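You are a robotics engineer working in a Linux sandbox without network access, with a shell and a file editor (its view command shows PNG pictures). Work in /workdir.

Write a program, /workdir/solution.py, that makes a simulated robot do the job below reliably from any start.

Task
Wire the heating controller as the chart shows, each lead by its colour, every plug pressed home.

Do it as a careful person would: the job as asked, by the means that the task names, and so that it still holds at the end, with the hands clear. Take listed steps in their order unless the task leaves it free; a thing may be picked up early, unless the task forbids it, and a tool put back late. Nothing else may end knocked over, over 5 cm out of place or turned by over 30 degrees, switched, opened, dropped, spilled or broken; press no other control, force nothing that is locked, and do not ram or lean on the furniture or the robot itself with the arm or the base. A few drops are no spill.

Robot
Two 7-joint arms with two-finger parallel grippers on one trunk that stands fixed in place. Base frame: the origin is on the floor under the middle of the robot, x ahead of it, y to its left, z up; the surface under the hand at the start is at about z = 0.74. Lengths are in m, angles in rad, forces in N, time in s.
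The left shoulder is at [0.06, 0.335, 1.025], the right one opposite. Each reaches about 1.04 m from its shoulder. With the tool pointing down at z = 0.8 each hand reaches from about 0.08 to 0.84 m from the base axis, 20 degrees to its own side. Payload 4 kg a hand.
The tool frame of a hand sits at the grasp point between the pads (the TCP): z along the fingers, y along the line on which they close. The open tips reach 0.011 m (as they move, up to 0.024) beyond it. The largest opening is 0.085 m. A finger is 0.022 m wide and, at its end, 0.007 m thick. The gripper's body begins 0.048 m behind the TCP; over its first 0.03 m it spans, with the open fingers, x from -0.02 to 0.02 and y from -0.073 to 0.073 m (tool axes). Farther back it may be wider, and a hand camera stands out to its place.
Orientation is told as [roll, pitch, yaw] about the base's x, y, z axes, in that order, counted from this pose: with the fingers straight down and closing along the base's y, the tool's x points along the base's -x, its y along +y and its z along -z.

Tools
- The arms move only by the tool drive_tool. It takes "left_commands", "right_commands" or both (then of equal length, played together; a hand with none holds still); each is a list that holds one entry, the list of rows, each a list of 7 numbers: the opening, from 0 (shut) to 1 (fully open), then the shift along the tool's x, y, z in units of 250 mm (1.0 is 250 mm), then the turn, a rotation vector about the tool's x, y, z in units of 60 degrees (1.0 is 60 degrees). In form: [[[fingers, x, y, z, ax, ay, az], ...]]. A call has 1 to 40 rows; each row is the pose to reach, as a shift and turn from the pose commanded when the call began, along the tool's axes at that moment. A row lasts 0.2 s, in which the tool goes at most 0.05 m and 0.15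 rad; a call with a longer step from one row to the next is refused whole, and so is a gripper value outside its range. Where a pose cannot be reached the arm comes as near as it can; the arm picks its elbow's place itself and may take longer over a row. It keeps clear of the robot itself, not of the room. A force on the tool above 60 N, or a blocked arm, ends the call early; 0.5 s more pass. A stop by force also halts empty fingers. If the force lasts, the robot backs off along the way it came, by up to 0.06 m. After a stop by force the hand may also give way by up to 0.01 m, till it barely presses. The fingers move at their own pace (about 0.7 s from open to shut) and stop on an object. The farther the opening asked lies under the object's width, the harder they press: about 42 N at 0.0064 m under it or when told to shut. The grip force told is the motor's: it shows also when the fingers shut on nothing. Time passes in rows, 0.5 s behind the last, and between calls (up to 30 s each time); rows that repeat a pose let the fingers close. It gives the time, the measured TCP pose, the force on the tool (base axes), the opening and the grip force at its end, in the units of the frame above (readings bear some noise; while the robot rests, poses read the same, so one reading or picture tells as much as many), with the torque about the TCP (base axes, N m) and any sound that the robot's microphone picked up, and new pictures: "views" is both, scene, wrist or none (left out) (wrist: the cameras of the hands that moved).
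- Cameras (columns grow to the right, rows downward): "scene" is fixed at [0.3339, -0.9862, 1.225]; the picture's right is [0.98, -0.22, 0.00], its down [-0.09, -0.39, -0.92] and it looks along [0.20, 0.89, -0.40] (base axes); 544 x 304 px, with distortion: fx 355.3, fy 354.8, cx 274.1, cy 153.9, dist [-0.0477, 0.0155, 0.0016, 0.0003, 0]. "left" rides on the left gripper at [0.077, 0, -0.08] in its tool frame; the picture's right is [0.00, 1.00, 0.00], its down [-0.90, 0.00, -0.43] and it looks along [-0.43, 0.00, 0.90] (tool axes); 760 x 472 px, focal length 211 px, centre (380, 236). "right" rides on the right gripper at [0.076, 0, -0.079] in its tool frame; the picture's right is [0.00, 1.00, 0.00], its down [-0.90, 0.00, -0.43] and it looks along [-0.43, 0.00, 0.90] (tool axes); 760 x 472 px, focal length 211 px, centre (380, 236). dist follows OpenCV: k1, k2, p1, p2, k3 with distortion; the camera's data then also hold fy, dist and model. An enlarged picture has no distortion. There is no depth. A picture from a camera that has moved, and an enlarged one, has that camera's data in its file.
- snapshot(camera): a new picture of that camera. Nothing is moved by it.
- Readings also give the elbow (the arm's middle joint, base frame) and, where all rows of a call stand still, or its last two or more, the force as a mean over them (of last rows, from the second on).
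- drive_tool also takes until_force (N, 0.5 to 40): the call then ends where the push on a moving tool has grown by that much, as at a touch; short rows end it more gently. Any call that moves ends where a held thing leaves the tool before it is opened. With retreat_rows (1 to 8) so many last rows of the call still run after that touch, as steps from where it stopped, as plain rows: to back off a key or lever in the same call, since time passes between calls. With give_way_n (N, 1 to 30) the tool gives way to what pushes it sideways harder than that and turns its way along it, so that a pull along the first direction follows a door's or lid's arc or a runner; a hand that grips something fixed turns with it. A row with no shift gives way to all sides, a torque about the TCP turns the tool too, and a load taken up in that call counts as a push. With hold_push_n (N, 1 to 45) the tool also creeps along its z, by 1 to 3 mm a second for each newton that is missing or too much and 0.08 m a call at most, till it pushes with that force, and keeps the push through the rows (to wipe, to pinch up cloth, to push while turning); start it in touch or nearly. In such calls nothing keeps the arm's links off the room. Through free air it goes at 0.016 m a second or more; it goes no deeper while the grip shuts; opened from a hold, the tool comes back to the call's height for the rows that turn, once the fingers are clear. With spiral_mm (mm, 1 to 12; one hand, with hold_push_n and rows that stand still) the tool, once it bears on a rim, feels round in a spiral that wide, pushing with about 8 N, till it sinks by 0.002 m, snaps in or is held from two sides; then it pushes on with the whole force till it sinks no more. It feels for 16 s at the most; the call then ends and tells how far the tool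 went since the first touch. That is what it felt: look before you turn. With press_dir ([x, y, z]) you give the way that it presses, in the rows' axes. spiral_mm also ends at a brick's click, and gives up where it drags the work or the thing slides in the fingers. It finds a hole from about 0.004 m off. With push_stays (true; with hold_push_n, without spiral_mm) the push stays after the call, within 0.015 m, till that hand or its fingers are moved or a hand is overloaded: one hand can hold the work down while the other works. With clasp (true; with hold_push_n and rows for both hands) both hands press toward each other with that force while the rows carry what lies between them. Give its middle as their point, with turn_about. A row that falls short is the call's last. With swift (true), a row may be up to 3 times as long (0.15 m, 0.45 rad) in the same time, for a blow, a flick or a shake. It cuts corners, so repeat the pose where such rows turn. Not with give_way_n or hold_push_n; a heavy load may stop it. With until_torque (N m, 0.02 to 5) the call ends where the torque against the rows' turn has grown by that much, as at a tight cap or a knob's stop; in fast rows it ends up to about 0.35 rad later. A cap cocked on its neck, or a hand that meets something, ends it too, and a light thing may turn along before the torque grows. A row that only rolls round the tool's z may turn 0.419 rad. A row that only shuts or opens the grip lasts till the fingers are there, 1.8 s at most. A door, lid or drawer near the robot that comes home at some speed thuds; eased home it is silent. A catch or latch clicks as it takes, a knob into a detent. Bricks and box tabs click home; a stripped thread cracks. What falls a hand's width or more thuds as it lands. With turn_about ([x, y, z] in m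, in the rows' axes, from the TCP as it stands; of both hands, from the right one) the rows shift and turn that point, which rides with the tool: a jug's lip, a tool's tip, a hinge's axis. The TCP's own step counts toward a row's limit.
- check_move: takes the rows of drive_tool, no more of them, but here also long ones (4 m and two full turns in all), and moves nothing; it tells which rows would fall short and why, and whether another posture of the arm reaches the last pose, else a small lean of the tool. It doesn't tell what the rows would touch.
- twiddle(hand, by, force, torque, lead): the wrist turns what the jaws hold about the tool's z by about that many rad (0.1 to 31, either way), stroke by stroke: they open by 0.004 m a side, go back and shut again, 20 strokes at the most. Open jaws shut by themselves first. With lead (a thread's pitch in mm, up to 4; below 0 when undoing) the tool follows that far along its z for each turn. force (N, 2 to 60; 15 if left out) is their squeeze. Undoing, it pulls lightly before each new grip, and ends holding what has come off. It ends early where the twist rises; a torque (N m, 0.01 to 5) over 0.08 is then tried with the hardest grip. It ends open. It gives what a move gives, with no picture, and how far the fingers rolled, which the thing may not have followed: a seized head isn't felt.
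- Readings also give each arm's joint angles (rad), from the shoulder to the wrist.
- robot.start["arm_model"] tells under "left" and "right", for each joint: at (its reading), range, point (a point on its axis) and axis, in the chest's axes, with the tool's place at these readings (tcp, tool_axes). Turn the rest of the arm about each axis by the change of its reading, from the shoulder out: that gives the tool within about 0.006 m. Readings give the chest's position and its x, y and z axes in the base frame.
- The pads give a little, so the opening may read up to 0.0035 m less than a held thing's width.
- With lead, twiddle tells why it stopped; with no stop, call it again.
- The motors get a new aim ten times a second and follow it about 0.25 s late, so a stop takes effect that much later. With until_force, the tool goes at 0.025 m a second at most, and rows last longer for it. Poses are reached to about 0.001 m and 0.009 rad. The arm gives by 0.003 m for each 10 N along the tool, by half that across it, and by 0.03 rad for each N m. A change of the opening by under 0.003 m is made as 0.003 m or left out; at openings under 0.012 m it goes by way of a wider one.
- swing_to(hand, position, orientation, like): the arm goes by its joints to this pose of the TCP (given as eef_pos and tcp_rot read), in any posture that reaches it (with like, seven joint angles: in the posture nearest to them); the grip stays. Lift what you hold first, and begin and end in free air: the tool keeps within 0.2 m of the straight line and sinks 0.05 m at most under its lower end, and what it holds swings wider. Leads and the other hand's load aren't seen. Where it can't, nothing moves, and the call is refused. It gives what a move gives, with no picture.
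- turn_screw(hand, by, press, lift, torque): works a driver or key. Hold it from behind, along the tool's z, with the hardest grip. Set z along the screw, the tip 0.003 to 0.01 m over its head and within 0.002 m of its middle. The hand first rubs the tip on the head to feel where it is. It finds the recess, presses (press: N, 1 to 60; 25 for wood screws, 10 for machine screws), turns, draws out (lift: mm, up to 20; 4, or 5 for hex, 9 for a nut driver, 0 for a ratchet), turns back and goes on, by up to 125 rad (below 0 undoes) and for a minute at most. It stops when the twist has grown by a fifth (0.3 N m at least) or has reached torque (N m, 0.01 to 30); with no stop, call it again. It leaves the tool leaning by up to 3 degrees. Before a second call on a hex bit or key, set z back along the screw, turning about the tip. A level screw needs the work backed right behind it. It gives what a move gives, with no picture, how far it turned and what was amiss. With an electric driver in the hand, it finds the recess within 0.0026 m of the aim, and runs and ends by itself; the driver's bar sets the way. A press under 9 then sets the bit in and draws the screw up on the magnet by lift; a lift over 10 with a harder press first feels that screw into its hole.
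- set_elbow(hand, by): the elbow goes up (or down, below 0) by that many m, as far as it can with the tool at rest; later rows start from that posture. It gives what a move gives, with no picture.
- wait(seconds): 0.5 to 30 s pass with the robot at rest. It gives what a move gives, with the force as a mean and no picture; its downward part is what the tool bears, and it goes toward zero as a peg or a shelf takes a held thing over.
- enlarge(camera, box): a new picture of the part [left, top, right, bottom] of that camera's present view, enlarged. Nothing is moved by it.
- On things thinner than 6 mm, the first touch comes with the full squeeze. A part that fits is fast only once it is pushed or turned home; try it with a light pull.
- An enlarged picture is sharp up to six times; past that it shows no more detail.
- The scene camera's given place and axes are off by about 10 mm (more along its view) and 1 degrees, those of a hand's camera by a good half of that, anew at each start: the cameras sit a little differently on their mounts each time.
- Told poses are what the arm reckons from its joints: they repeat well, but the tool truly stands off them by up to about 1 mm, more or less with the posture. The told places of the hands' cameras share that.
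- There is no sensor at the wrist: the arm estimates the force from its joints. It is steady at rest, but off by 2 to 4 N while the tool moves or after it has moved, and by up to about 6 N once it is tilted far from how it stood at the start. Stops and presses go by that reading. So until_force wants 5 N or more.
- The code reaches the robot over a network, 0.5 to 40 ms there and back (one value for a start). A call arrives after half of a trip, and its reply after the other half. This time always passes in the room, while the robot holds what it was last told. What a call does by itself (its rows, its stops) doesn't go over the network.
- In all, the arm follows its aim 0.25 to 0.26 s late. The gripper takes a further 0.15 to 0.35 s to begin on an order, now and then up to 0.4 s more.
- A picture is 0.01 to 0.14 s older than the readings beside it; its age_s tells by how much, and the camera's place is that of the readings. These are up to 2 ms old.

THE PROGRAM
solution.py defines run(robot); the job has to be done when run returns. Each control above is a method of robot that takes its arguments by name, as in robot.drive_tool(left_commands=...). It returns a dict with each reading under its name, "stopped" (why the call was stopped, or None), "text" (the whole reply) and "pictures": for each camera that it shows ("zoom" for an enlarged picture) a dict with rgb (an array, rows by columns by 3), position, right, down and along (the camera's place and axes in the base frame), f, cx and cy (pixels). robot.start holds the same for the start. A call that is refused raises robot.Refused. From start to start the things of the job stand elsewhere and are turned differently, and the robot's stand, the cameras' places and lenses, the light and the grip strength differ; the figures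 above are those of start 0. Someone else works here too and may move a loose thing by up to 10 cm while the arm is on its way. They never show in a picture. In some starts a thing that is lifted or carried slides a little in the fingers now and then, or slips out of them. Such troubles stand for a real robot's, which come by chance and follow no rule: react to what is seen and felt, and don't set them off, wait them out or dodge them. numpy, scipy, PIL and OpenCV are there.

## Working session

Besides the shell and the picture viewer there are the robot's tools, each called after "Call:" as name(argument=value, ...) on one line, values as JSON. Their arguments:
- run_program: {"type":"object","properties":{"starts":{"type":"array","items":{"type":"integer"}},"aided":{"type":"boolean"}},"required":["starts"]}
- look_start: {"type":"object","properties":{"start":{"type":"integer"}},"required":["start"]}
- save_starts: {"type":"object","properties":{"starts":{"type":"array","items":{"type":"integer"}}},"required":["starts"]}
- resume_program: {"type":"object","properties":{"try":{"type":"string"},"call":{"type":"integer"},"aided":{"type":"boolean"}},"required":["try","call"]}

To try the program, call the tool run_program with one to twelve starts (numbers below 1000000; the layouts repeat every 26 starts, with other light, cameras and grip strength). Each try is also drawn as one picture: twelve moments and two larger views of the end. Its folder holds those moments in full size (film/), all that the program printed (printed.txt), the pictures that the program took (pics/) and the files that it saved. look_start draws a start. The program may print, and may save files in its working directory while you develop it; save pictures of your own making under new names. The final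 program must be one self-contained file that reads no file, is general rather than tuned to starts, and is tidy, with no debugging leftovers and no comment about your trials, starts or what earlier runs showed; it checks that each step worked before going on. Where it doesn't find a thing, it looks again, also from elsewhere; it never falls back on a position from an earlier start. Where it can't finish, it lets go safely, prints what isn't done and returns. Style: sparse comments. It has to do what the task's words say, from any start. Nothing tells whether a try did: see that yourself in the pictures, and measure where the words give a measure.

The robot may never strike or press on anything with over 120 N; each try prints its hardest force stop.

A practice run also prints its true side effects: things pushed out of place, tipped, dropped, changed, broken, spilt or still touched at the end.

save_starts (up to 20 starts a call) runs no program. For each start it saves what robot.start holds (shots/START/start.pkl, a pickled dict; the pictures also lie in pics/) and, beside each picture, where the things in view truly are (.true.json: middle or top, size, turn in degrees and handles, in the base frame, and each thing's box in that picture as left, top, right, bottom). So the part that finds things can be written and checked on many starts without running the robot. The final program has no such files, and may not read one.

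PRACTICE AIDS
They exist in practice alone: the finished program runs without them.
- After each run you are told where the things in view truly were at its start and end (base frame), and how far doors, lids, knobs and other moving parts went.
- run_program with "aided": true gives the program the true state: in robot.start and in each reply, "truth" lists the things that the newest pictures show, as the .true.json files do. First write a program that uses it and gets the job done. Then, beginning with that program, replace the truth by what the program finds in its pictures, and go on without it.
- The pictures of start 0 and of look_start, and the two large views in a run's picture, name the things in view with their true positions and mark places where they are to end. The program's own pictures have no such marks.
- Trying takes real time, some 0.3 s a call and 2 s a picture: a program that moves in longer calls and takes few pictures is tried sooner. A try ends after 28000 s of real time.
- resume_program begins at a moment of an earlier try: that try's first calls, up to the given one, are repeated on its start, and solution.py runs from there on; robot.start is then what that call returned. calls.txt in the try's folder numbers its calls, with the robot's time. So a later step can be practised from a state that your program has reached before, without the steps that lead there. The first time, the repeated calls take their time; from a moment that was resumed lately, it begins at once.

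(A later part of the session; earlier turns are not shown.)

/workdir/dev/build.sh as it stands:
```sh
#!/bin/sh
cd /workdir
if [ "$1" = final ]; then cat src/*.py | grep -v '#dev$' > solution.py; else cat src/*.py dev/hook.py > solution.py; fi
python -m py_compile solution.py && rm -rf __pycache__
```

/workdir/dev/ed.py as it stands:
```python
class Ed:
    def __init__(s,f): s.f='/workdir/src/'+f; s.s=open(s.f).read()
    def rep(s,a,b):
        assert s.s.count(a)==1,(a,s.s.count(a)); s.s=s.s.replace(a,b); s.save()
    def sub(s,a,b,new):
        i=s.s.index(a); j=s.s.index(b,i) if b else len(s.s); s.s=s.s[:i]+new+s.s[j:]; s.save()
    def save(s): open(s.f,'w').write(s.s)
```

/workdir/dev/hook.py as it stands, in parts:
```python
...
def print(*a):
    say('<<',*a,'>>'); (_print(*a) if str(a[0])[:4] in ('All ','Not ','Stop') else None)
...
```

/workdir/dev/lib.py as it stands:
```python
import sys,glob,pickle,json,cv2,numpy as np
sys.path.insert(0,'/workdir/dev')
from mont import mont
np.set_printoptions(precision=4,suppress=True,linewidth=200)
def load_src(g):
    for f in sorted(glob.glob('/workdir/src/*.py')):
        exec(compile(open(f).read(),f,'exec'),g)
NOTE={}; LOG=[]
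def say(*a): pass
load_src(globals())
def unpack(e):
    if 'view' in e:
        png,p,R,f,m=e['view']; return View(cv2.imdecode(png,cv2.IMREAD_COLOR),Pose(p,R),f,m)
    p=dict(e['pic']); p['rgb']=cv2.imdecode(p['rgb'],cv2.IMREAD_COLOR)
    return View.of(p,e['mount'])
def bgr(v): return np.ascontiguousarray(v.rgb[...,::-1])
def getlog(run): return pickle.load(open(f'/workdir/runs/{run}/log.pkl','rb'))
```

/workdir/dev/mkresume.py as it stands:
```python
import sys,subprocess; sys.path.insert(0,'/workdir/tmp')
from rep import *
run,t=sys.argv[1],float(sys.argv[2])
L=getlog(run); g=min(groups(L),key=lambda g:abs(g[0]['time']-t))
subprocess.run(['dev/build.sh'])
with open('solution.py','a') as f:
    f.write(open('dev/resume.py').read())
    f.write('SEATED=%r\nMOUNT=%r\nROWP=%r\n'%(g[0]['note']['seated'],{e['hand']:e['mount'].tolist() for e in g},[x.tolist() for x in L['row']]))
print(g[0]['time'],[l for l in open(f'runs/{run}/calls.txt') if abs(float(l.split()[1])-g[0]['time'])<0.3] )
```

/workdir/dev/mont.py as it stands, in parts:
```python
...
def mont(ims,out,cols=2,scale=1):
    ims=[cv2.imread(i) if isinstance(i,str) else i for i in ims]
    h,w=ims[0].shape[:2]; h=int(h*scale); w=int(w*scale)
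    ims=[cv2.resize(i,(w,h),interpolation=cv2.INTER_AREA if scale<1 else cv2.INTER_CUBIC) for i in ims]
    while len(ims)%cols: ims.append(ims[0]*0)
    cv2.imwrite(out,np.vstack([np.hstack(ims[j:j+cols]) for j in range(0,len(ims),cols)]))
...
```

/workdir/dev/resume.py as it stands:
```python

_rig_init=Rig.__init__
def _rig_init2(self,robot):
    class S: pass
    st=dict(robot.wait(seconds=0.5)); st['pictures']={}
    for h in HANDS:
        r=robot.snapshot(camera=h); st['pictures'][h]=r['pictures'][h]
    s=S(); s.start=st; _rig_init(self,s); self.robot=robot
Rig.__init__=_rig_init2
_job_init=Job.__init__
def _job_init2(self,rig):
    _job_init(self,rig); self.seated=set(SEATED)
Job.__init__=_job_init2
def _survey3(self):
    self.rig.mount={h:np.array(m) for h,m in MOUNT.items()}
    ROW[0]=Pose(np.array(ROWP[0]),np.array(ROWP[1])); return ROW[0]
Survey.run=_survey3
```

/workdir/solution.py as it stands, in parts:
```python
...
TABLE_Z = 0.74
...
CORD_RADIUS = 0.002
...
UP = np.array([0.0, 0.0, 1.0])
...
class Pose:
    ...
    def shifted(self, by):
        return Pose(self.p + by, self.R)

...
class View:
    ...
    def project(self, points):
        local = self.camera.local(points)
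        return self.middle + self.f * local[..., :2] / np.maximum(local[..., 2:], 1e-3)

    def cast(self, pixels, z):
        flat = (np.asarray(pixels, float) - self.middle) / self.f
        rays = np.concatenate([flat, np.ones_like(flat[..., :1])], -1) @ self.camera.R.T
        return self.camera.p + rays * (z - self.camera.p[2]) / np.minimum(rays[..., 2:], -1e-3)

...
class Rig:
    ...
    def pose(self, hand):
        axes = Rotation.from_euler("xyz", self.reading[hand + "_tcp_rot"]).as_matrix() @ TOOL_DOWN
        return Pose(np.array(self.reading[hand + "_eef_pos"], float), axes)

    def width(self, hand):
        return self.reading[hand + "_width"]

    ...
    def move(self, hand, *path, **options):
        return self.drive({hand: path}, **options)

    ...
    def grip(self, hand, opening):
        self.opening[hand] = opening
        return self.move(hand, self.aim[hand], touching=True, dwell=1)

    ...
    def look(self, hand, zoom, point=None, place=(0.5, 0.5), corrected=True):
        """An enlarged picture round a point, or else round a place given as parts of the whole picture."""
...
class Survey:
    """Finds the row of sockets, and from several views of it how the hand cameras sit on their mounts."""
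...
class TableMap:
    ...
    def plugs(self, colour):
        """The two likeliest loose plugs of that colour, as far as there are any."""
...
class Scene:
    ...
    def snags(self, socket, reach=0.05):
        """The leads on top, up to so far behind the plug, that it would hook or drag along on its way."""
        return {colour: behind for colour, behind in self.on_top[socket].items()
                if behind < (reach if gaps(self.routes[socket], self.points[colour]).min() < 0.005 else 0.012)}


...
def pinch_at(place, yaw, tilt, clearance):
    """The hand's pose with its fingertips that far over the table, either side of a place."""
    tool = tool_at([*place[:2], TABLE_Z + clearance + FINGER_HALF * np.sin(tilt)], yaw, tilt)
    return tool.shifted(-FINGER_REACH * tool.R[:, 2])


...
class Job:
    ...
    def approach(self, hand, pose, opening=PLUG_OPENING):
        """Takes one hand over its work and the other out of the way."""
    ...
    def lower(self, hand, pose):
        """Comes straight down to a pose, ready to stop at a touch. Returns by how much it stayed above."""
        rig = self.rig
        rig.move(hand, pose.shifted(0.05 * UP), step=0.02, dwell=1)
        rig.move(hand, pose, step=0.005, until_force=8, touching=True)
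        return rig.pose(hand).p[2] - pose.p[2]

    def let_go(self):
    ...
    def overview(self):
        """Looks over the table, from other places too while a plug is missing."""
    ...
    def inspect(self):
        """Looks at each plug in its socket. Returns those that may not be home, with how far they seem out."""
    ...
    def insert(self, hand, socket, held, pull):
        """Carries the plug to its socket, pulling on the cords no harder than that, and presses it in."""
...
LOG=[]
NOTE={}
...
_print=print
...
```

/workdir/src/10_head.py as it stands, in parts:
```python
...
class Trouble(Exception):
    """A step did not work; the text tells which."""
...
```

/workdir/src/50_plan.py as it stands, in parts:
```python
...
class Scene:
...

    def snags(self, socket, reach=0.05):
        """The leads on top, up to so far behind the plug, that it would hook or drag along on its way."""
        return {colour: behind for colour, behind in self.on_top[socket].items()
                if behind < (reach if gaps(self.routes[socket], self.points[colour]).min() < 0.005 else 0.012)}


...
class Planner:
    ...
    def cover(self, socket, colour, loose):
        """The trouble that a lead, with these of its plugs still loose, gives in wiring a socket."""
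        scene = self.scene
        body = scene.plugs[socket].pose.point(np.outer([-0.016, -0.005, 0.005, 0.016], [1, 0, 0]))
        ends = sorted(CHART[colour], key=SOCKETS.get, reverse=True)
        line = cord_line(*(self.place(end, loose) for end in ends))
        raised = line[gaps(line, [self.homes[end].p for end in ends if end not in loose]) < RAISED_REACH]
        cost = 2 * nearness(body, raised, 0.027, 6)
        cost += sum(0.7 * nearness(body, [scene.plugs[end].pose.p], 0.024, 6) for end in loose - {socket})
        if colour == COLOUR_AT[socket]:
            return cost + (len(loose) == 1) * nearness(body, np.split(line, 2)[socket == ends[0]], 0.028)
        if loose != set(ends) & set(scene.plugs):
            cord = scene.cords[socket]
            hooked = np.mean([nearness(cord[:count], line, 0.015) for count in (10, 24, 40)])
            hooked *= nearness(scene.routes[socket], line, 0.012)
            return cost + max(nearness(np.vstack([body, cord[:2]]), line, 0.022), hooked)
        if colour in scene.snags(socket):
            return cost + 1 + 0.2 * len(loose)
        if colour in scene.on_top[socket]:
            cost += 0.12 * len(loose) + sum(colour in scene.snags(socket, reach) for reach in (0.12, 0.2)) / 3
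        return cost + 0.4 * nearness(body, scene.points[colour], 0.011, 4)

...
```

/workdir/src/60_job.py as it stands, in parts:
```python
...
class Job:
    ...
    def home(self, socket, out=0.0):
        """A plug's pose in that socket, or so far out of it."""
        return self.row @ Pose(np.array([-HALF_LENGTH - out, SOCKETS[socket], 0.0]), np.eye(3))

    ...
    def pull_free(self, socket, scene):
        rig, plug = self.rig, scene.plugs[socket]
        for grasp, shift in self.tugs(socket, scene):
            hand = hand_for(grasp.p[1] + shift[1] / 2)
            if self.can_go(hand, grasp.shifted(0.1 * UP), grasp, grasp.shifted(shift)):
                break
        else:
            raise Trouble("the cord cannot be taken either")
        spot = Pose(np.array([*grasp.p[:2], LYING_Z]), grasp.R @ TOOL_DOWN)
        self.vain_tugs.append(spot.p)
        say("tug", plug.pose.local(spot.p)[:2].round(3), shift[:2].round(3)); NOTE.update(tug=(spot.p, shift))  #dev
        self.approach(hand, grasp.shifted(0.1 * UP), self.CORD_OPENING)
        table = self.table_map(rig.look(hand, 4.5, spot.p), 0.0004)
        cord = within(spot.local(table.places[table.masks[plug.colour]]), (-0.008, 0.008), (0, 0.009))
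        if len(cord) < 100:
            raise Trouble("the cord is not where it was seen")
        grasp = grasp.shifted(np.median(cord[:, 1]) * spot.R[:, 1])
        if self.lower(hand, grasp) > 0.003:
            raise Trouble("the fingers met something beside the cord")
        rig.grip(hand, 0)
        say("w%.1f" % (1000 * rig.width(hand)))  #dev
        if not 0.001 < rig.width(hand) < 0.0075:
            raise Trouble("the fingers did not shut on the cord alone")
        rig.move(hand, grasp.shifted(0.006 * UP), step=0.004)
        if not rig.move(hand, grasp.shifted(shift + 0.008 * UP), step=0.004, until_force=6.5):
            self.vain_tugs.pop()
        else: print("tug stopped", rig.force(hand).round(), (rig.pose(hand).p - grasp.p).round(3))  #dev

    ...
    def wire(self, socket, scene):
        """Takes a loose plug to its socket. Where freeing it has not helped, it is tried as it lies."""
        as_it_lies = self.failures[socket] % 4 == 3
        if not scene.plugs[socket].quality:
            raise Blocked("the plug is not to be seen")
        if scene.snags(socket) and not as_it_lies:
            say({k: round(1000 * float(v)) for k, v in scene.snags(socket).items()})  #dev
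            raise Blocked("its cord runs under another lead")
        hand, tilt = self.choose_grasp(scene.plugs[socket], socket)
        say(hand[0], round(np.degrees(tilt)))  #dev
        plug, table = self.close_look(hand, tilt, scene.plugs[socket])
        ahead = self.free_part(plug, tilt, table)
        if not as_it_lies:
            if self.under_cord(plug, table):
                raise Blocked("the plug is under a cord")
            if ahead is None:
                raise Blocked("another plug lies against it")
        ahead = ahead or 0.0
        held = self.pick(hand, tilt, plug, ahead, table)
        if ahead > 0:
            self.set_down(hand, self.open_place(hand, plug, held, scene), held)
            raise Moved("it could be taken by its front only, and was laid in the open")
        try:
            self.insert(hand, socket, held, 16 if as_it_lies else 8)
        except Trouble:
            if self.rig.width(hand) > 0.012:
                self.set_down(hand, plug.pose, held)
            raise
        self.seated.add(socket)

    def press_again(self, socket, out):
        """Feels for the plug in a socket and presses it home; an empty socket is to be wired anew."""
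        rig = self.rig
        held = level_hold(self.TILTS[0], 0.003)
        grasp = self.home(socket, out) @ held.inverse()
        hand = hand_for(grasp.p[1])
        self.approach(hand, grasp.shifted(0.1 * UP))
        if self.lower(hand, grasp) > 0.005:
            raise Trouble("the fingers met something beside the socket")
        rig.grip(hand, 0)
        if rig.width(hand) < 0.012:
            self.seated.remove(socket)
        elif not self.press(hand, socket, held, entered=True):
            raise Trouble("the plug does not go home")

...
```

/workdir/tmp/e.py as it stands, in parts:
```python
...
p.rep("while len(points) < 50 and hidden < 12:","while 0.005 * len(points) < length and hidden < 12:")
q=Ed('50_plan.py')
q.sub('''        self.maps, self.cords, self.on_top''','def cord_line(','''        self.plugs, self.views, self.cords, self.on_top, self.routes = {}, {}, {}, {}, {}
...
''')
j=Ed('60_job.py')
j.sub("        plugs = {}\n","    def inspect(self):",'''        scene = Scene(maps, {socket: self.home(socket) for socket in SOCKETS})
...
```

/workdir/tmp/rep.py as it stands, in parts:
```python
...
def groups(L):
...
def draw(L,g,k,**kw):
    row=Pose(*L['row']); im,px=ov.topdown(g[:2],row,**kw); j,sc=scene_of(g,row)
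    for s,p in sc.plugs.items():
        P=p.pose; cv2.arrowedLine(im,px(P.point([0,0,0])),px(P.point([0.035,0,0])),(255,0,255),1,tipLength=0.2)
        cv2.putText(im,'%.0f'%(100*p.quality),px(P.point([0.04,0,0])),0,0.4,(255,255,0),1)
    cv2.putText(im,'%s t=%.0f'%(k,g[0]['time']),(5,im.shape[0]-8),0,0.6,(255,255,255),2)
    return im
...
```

View /workdir/tmp/a.png

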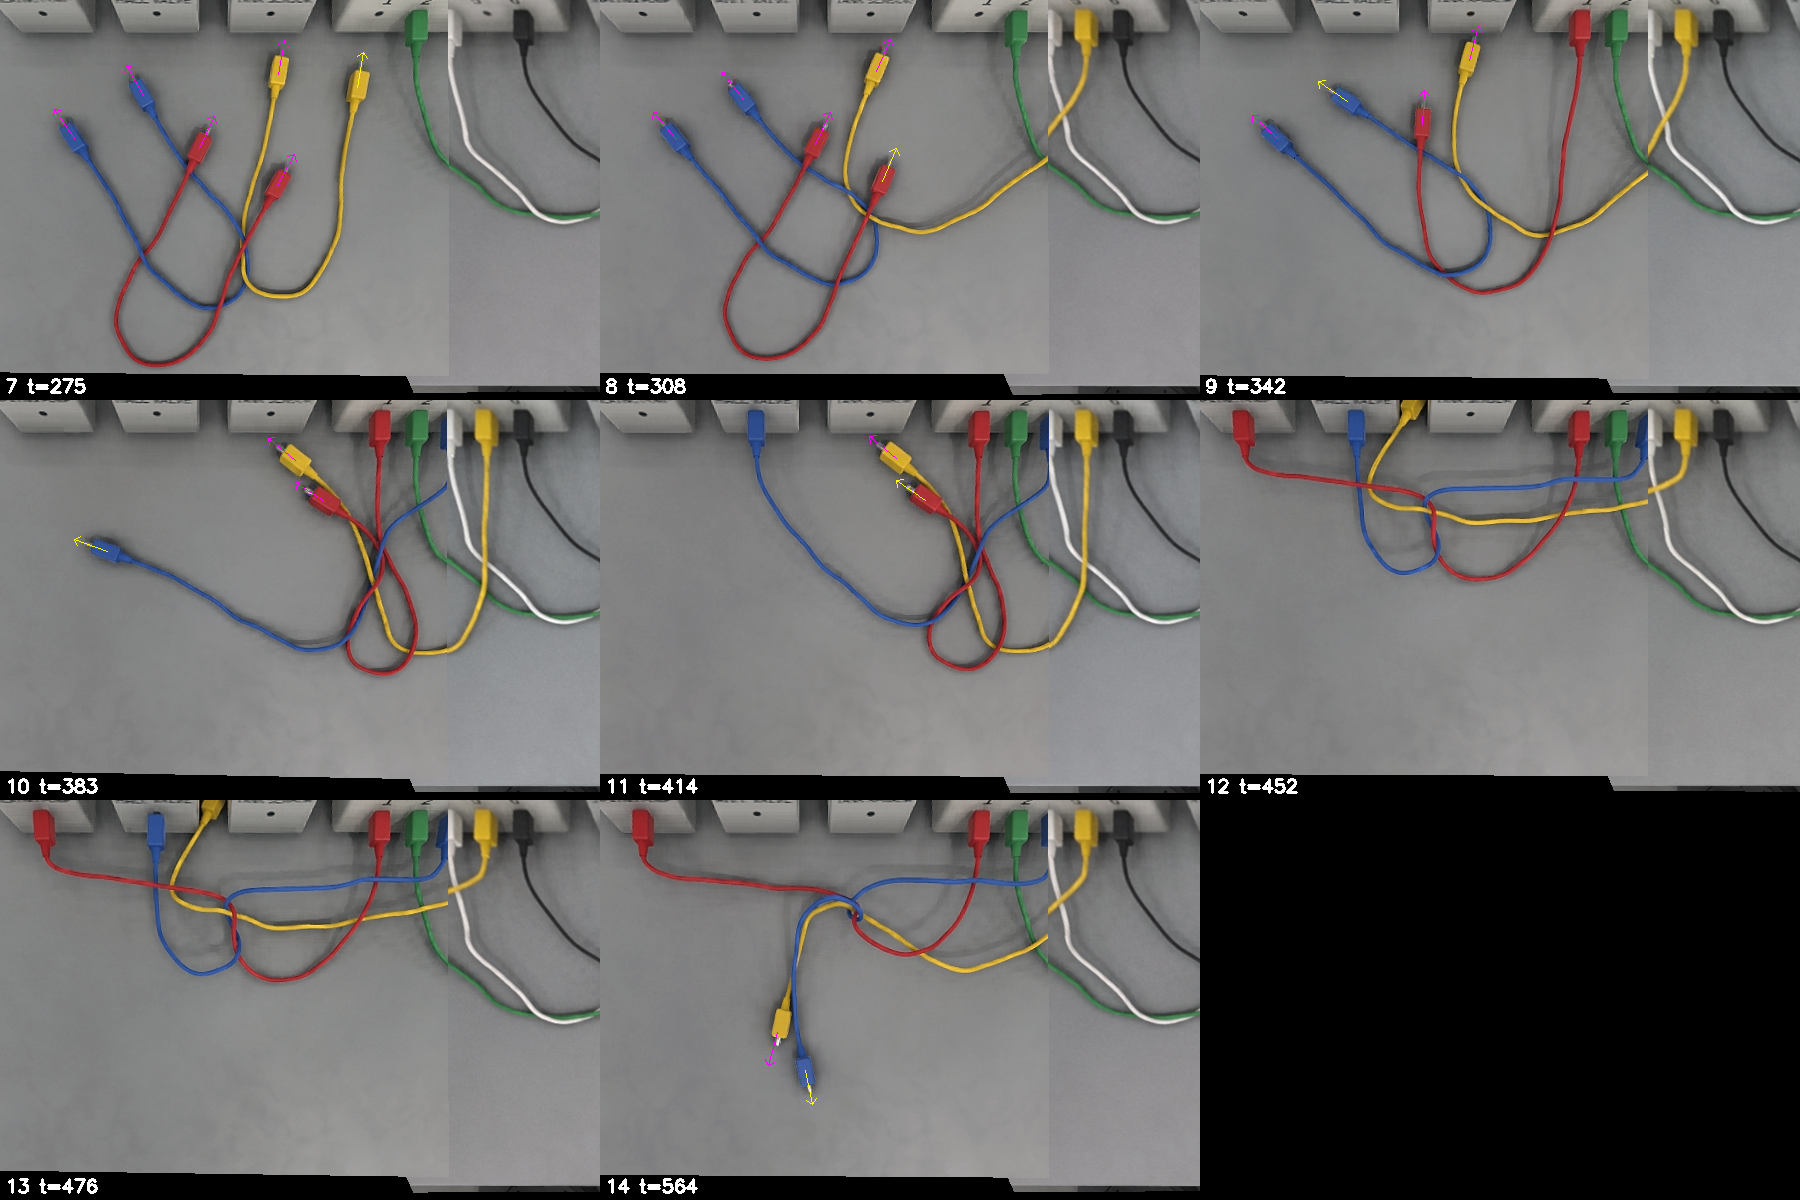

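```bash
cd /workdir && python dev/mkresume.py 021_start2004 473 && cp solution.py tmp/base_resume.py && cat > tmp/expA.py <<'E'

def _exp(self):
    rig=self.rig; self.row=Survey(rig).run()
    NOTE.update(seated=set(self.seated), n=len(LOG)); scene=self.overview()
    socket='room thermostat'; plug=scene.plugs[socket]; cord=scene.cords[socket]; view=scene.views[socket]
    index=6
    along = cord[index - 1] - cord[index + 1]
    place = view.cast(view.project(cord[index]), TABLE_Z + CORD_RADIUS)
    grasp = pinch_at(place, np.arctan2(along[1], along[0]), 0, 0.0005); hand='right'
    self.approach(hand, grasp.shifted(0.1 * UP), self.CORD_OPENING)
    self.lower(hand, grasp); rig.grip(hand,0); _print(rig.width(hand))
    back=-plug.pose.R[:,0]
    for k in range(1,13):
        rig.move(hand, grasp.shifted(0.006*k*back+LIFT*UP), step=0.003)
        _print(k, rig.force(hand).round(), rig.sounds.split(), end='; ')
        if k%3==0: rig.look(hand,3,plug.pose.p)
        if np.linalg.norm(rig.force(hand))>16: break
    self.let_go()
    NOTE.update(seated=set(self.seated), n=len(LOG)); scene=self.overview(); _print(scene.snags(socket)); _print(self.inspect())
Job.run=_exp
LIFT=0.008
E
cat tmp/base_resume.py tmp/expA.py > solution.py
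```

```text
472.6 ['291 472.6 s drive_tool\n', '292 472.7 s enlarge\n']
```

Call:
resume_program(try="021_start2004", call=291, aided=true)

```text
start 2004: the program ran to its end; ended at 513 s after 45 calls; force stops 0; side effects: none; picture: runs/022_start2004/film.png
truly, at the start (base frame, m): red lead middle [0.473, 0.248, 0.743]; red lead plug middle [0.609, 0.267, 0.747], turned -99.0 degrees; red lead plug middle [0.596, 0.188, 0.747], turned -99.0 degrees; blue lead middle [0.402, 0.459, 0.743]; blue lead plug middle [0.529, 0.409, 0.747], turned -128.0 degrees; blue lead plug middle [0.48, 0.346, 0.747], turned -128.0 degrees; yellow lead middle [0.474, 0.059, 0.743]; yellow lead plug middle [0.603, 0.104, 0.747], turned -88.0 degrees; yellow lead plug middle [0.606, 0.024, 0.747], turned -88.0 degrees; green lead middle [0.471, -0.184, 0.743]; green lead plug middle [0.608, -0.178, 0.747], turned -105.0 degrees; green lead plug middle [0.588, -0.256, 0.747], turned -105.0 degrees; white lead middle [0.4, -0.056, 0.743]; white lead plug middle [0.533, -0.02, 0.747], turned -92.0 degrees; white lead plug middle [0.53, -0.1, 0.747], turned -92.0 degrees; black lead middle [0.495, -0.421, 0.743]
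truly, at the end (base frame, m): red lead middle [0.556, 0.24, 0.755]; red lead plug middle [0.661, 0.395, 0.774], turned -90.0 degrees; red lead plug middle [0.661, 0.085, 0.774], turned -90.0 degrees; blue lead middle [0.547, 0.153, 0.756]; blue lead plug middle [0.661, 0.29, 0.774], turned -90.0 degrees; blue lead plug middle [0.661, 0.017, 0.774], turned -90.0 degrees; yellow lead middle [0.542, 0.073, 0.756]; yellow lead plug middle [0.661, 0.185, 0.774], turned -90.0 degrees; yellow lead plug middle [0.661, -0.051, 0.774], turned -90.0 degrees; green lead middle [0.539, -0.074, 0.755]; green lead plug middle [0.659, 0.049, 0.774], turned -86.0 degrees; green lead plug middle [0.659, -0.184, 0.774], turned -94.0 degrees; white lead middle [0.45, -0.027, 0.748]; white lead plug middle [0.661, -0.017, 0.774], turned -90.0 degrees; white lead plug middle [0.419, -0.133, 0.747], turned -109.0 degrees; black lead middle [0.523, -0.204, 0.75]
0.0032
1 [ 3. -1. -2.] []; 2 [ 3. -0. -0.] []; 3 [ 6.  0. -0.] []; 4 [11.  0. -1.] []; 5 [14.  1.  1.] []; 6 [ 2.  0. -1.] []; 7 [ 1. -0. -1.] []; 8 [ 2. -0. -1.] []; 9 [ 1.  0. -1.] []; 10 [ 2.  0. -1.] []; 11 [ 1.  0. -1.] []; 12 [ 1. -1. -0.] []; {}
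{'port 2': np.float64(0.0019130347225785446), 'study valve': np.float64(0.001403225413170501)}
Not done: white plug to room thermostat, black plug to outdoor sensor
```

```bash
cd /workdir && cat tmp/base_resume.py tmp/expA.py > solution.py && echo "LIFT=0.03" >> solution.py
```

```text
(no output)
```

Call:
resume_program(try="021_start2004", call=291, aided=true)

```text
start 2004: the program ran to its end; ended at 514 s after 45 calls; force stops 0; side effects: none; picture: runs/023_start2004/film.png
truly, at the start (base frame, m): red lead middle [0.473, 0.248, 0.743]; red lead plug middle [0.609, 0.267, 0.747], turned -99.0 degrees; red lead plug middle [0.596, 0.188, 0.747], turned -99.0 degrees; blue lead middle [0.402, 0.459, 0.743]; blue lead plug middle [0.529, 0.409, 0.747], turned -128.0 degrees; blue lead plug middle [0.48, 0.346, 0.747], turned -128.0 degrees; yellow lead middle [0.474, 0.059, 0.743]; yellow lead plug middle [0.603, 0.104, 0.747], turned -88.0 degrees; yellow lead plug middle [0.606, 0.024, 0.747], turned -88.0 degrees; green lead middle [0.471, -0.184, 0.743]; green lead plug middle [0.608, -0.178, 0.747], turned -105.0 degrees; green lead plug middle [0.588, -0.256, 0.747], turned -105.0 degrees; white lead middle [0.4, -0.056, 0.743]; white lead plug middle [0.533, -0.02, 0.747], turned -92.0 degrees; white lead plug middle [0.53, -0.1, 0.747], turned -92.0 degrees; black lead middle [0.495, -0.421, 0.743]
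truly, at the end (base frame, m): red lead middle [0.556, 0.24, 0.755]; red lead plug middle [0.661, 0.395, 0.774], turned -90.0 degrees; red lead plug middle [0.661, 0.085, 0.774], turned -90.0 degrees; blue lead middle [0.547, 0.154, 0.756]; blue lead plug middle [0.661, 0.29, 0.774], turned -90.0 degrees; blue lead plug middle [0.661, 0.017, 0.774], turned -90.0 degrees; yellow lead middle [0.542, 0.072, 0.756]; yellow lead plug middle [0.661, 0.185, 0.774], turned -90.0 degrees; yellow lead plug middle [0.661, -0.051, 0.774], turned -90.0 degrees; green lead middle [0.54, -0.074, 0.755]; green lead plug middle [0.66, 0.05, 0.774], turned -86.0 degrees; green lead plug middle [0.66, -0.184, 0.774], turned -93.0 degrees; white lead middle [0.449, -0.033, 0.748]; white lead plug middle [0.661, -0.017, 0.774], turned -90.0 degrees; white lead plug middle [0.417, -0.141, 0.748], turned -105.0 degrees; black lead middle [0.522, -0.205, 0.75]
0.0032
1 [ 0. -1. -2.] []; 2 [ 1. -1. -1.] []; 3 [ 2. -1. -2.] []; 4 [ 2. -1. -0.] []; 5 [ 1.  0. -1.] []; 6 [ 2.  0. -0.] []; 7 [ 1.  0. -2.] []; 8 [ 1.  0. -1.] []; 9 [ 1.  0. -1.] []; 10 [ 2.  0. -1.] []; 11 [ 2. -0. -1.] []; 12 [ 1. -0. -1.] []; {}
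{}
Not done: white plug to room thermostat, black plug to outdoor sensor
```

```bash
cd /workdir && python - <<'E'
import sys; sys.path.insert(0,'/workdir/tmp')
from rep import *
ims=[]
for r in ('022','023'):
    L=getlog(r+'_start2004')
    ims+=[cv2.resize(bgr(unpack(e)),(456,283)) for e in L['log'] if e['by']=='_exp']
mont(ims,'tmp/a.png',4)
E
sed -i 's/index=6/index=INDEX/' tmp/expA.py; cat tmp/base_resume.py tmp/expA.py > solution.py && echo "LIFT=0.03; INDEX=13" >> solution.py
```

```text
(no output)
```

View /workdir/tmp/a.png

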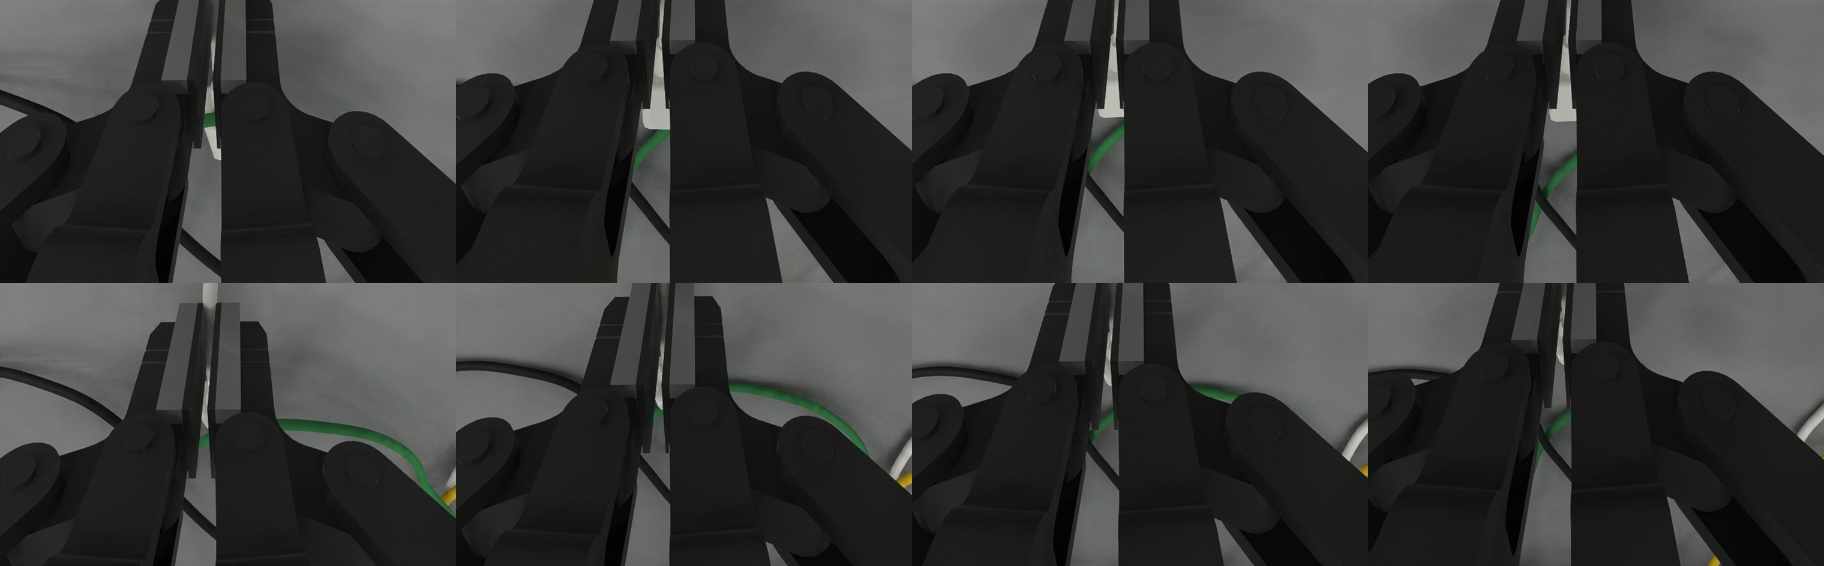

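Call:
resume_program(try="021_start2004", call=291, aided=true)

```text
start 2004: the program ran to its end; ended at 514 s after 45 calls; force stops 0; side effects: none; picture: runs/024_start2004/film.png
truly, at the start (base frame, m): red lead middle [0.473, 0.248, 0.743]; red lead plug middle [0.609, 0.267, 0.747], turned -99.0 degrees; red lead plug middle [0.596, 0.188, 0.747], turned -99.0 degrees; blue lead middle [0.402, 0.459, 0.743]; blue lead plug middle [0.529, 0.409, 0.747], turned -128.0 degrees; blue lead plug middle [0.48, 0.346, 0.747], turned -128.0 degrees; yellow lead middle [0.474, 0.059, 0.743]; yellow lead plug middle [0.603, 0.104, 0.747], turned -88.0 degrees; yellow lead plug middle [0.606, 0.024, 0.747], turned -88.0 degrees; green lead middle [0.471, -0.184, 0.743]; green lead plug middle [0.608, -0.178, 0.747], turned -105.0 degrees; green lead plug middle [0.588, -0.256, 0.747], turned -105.0 degrees; white lead middle [0.4, -0.056, 0.743]; white lead plug middle [0.533, -0.02, 0.747], turned -92.0 degrees; white lead plug middle [0.53, -0.1, 0.747], turned -92.0 degrees; black lead middle [0.495, -0.421, 0.743]
truly, at the end (base frame, m): red lead middle [0.556, 0.24, 0.755]; red lead plug middle [0.661, 0.395, 0.774], turned -90.0 degrees; red lead plug middle [0.661, 0.085, 0.774], turned -90.0 degrees; blue lead middle [0.547, 0.154, 0.756]; blue lead plug middle [0.661, 0.29, 0.774], turned -90.0 degrees; blue lead plug middle [0.661, 0.017, 0.774], turned -90.0 degrees; yellow lead middle [0.542, 0.071, 0.756]; yellow lead plug middle [0.661, 0.185, 0.774], turned -90.0 degrees; yellow lead plug middle [0.661, -0.051, 0.774], turned -90.0 degrees; green lead middle [0.54, -0.075, 0.755]; green lead plug middle [0.66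, 0.05, 0.774], turned -86.0 degrees; green lead plug middle [0.66, -0.184, 0.774], turned -93.0 degrees; white lead middle [0.446, -0.044, 0.748]; white lead plug middle [0.661, -0.017, 0.774], turned -90.0 degrees; white lead plug middle [0.412, -0.157, 0.747], turned -116.0 degrees; black lead middle [0.522, -0.205, 0.75]
0.0032
1 [ 1. -0. -2.] []; 2 [ 1. -0. -1.] []; 3 [ 2. -1. -2.] []; 4 [ 2.  0. -0.] []; 5 [ 2.  0. -1.] []; 6 [ 2. -0. -0.] []; 7 [ 2.  0. -1.] []; 8 [ 2.  0. -0.] []; 9 [ 2. -0. -1.] []; 10 [ 1.  1. -1.] []; 11 [ 2. -1. -1.] []; 12 [ 2. -0. -1.] []; {}
{}
Not done: white plug to room thermostat, black plug to outdoor sensor
```

```bash
cd /workdir && python - <<'E'
import sys; sys.path.insert(0,'/workdir/tmp')
from rep import *
L=getlog('021_start2004'); G=groups(L)
ims=[cv2.resize(bgr(unpack(e)),(608,378)) for e in L['log'] if e['by']=='inspect' and e['note'].get('socket')=='port 2'][:1]
ims.append(cv2.resize(draw(L,G[-1],'',y0=0.25,y1=-0.4,scale=0.001),(608,378)))
mont(ims,'tmp/a.png',2)
E
```

```text
(no output)
```

View /workdir/tmp/a.png

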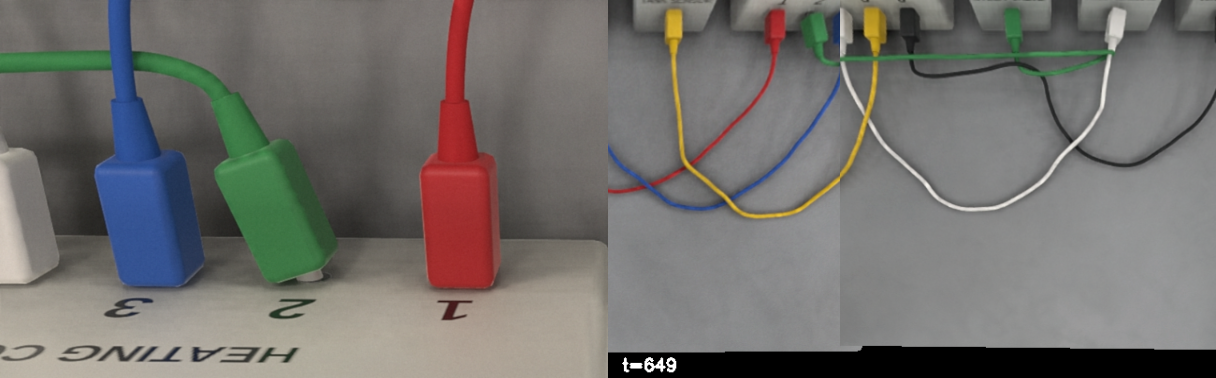

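```bash
cd /workdir && python - <<'E'
import sys; sys.path.insert(0,'dev')
from ed import Ed
e=Ed('60_job.py')
e.rep("""        rig.move(hand, grasp.shifted(0.006 * UP), step=0.004)
        if not rig.move(hand, grasp.shifted(shift + 0.008 * UP), step=0.004, until_force=6.5):
            self.vain_tugs.pop()
""","""        # Raised by its cord the plug dips its nose, so that a cord on top slides over it and does not jam behind it.
        rig.move(hand, grasp.shifted(0.03 * UP), step=0.006)
        path = grasp.shifted(shift + 0.03 * UP), grasp.shifted(shift + 0.012 * UP)
        if not rig.move(hand, *path, step=0.004, until_force=6.5 if self.failures[socket] < 3 else 16):
            self.vain_tugs.pop()
""")
e.rep("as_it_lies = self.failures[socket] % 4 == 3","as_it_lies = self.failures[socket] % 6 == 5")
e.rep("""        self.approach(hand, grasp.shifted(0.1 * UP))
        if self.lower(hand, grasp) > 0.005:
            raise Trouble("the fingers met something beside the socket")
""","""        for opening in (self.PLUG_OPENING, 0.035):
            self.approach(hand, grasp.shifted(0.1 * UP), opening)
            if self.lower(hand, grasp) < 0.005:
                break
            self.let_go()
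        else:
            raise Trouble("the fingers met something beside the socket")
""")
e=Ed('50_plan.py')
e.rep("def snags(self, socket, reach=0.05):","def snags(self, socket, reach=0.1):")
e.rep("sum(colour in scene.snags(socket, reach) for reach in (0.12, 0.2)) / 3","sum(colour in scene.snags(socket, reach) for reach in (0.15, 0.25)) / 3")
E
cat > tmp/sum.py <<'E'
import sys,glob,re
for d in sorted(glob.glob(f'/workdir/runs/{sys.argv[1]}_start*')):
    t=open(d+'/detail.txt').read(); msgs=re.findall(r'<< (.*?) >>',t)
    short=[]
    for m in msgs:
        m=re.sub(r' plug, [a-z0-9 ]+:','',m)
        for a,b in (('its cord runs under another lead','snag'),('the plug is under a cord','under'),('All twelve plugs are home.','OK'),('no hand can take the plug where it lies','noreach'),('the fingers met something beside the','met'),('the plug slipped out of the fingers','slip'),('another plug lies against it','against'),('it could be taken by its front only, and was laid in the open','front'),('the plug sits too askew in the fingers','askew'),('the plug is not where it was seen','gone'),('the plug is not to be seen','unseen')): m=m.replace(a,b)
        short.append(m)
    s=int(d.split('start')[1]); print(s,s%26,'tugs',t.count(' tug ['),'|','; '.join(short)[:400])
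E
dev/build.sh
```

```text
(no output)
```

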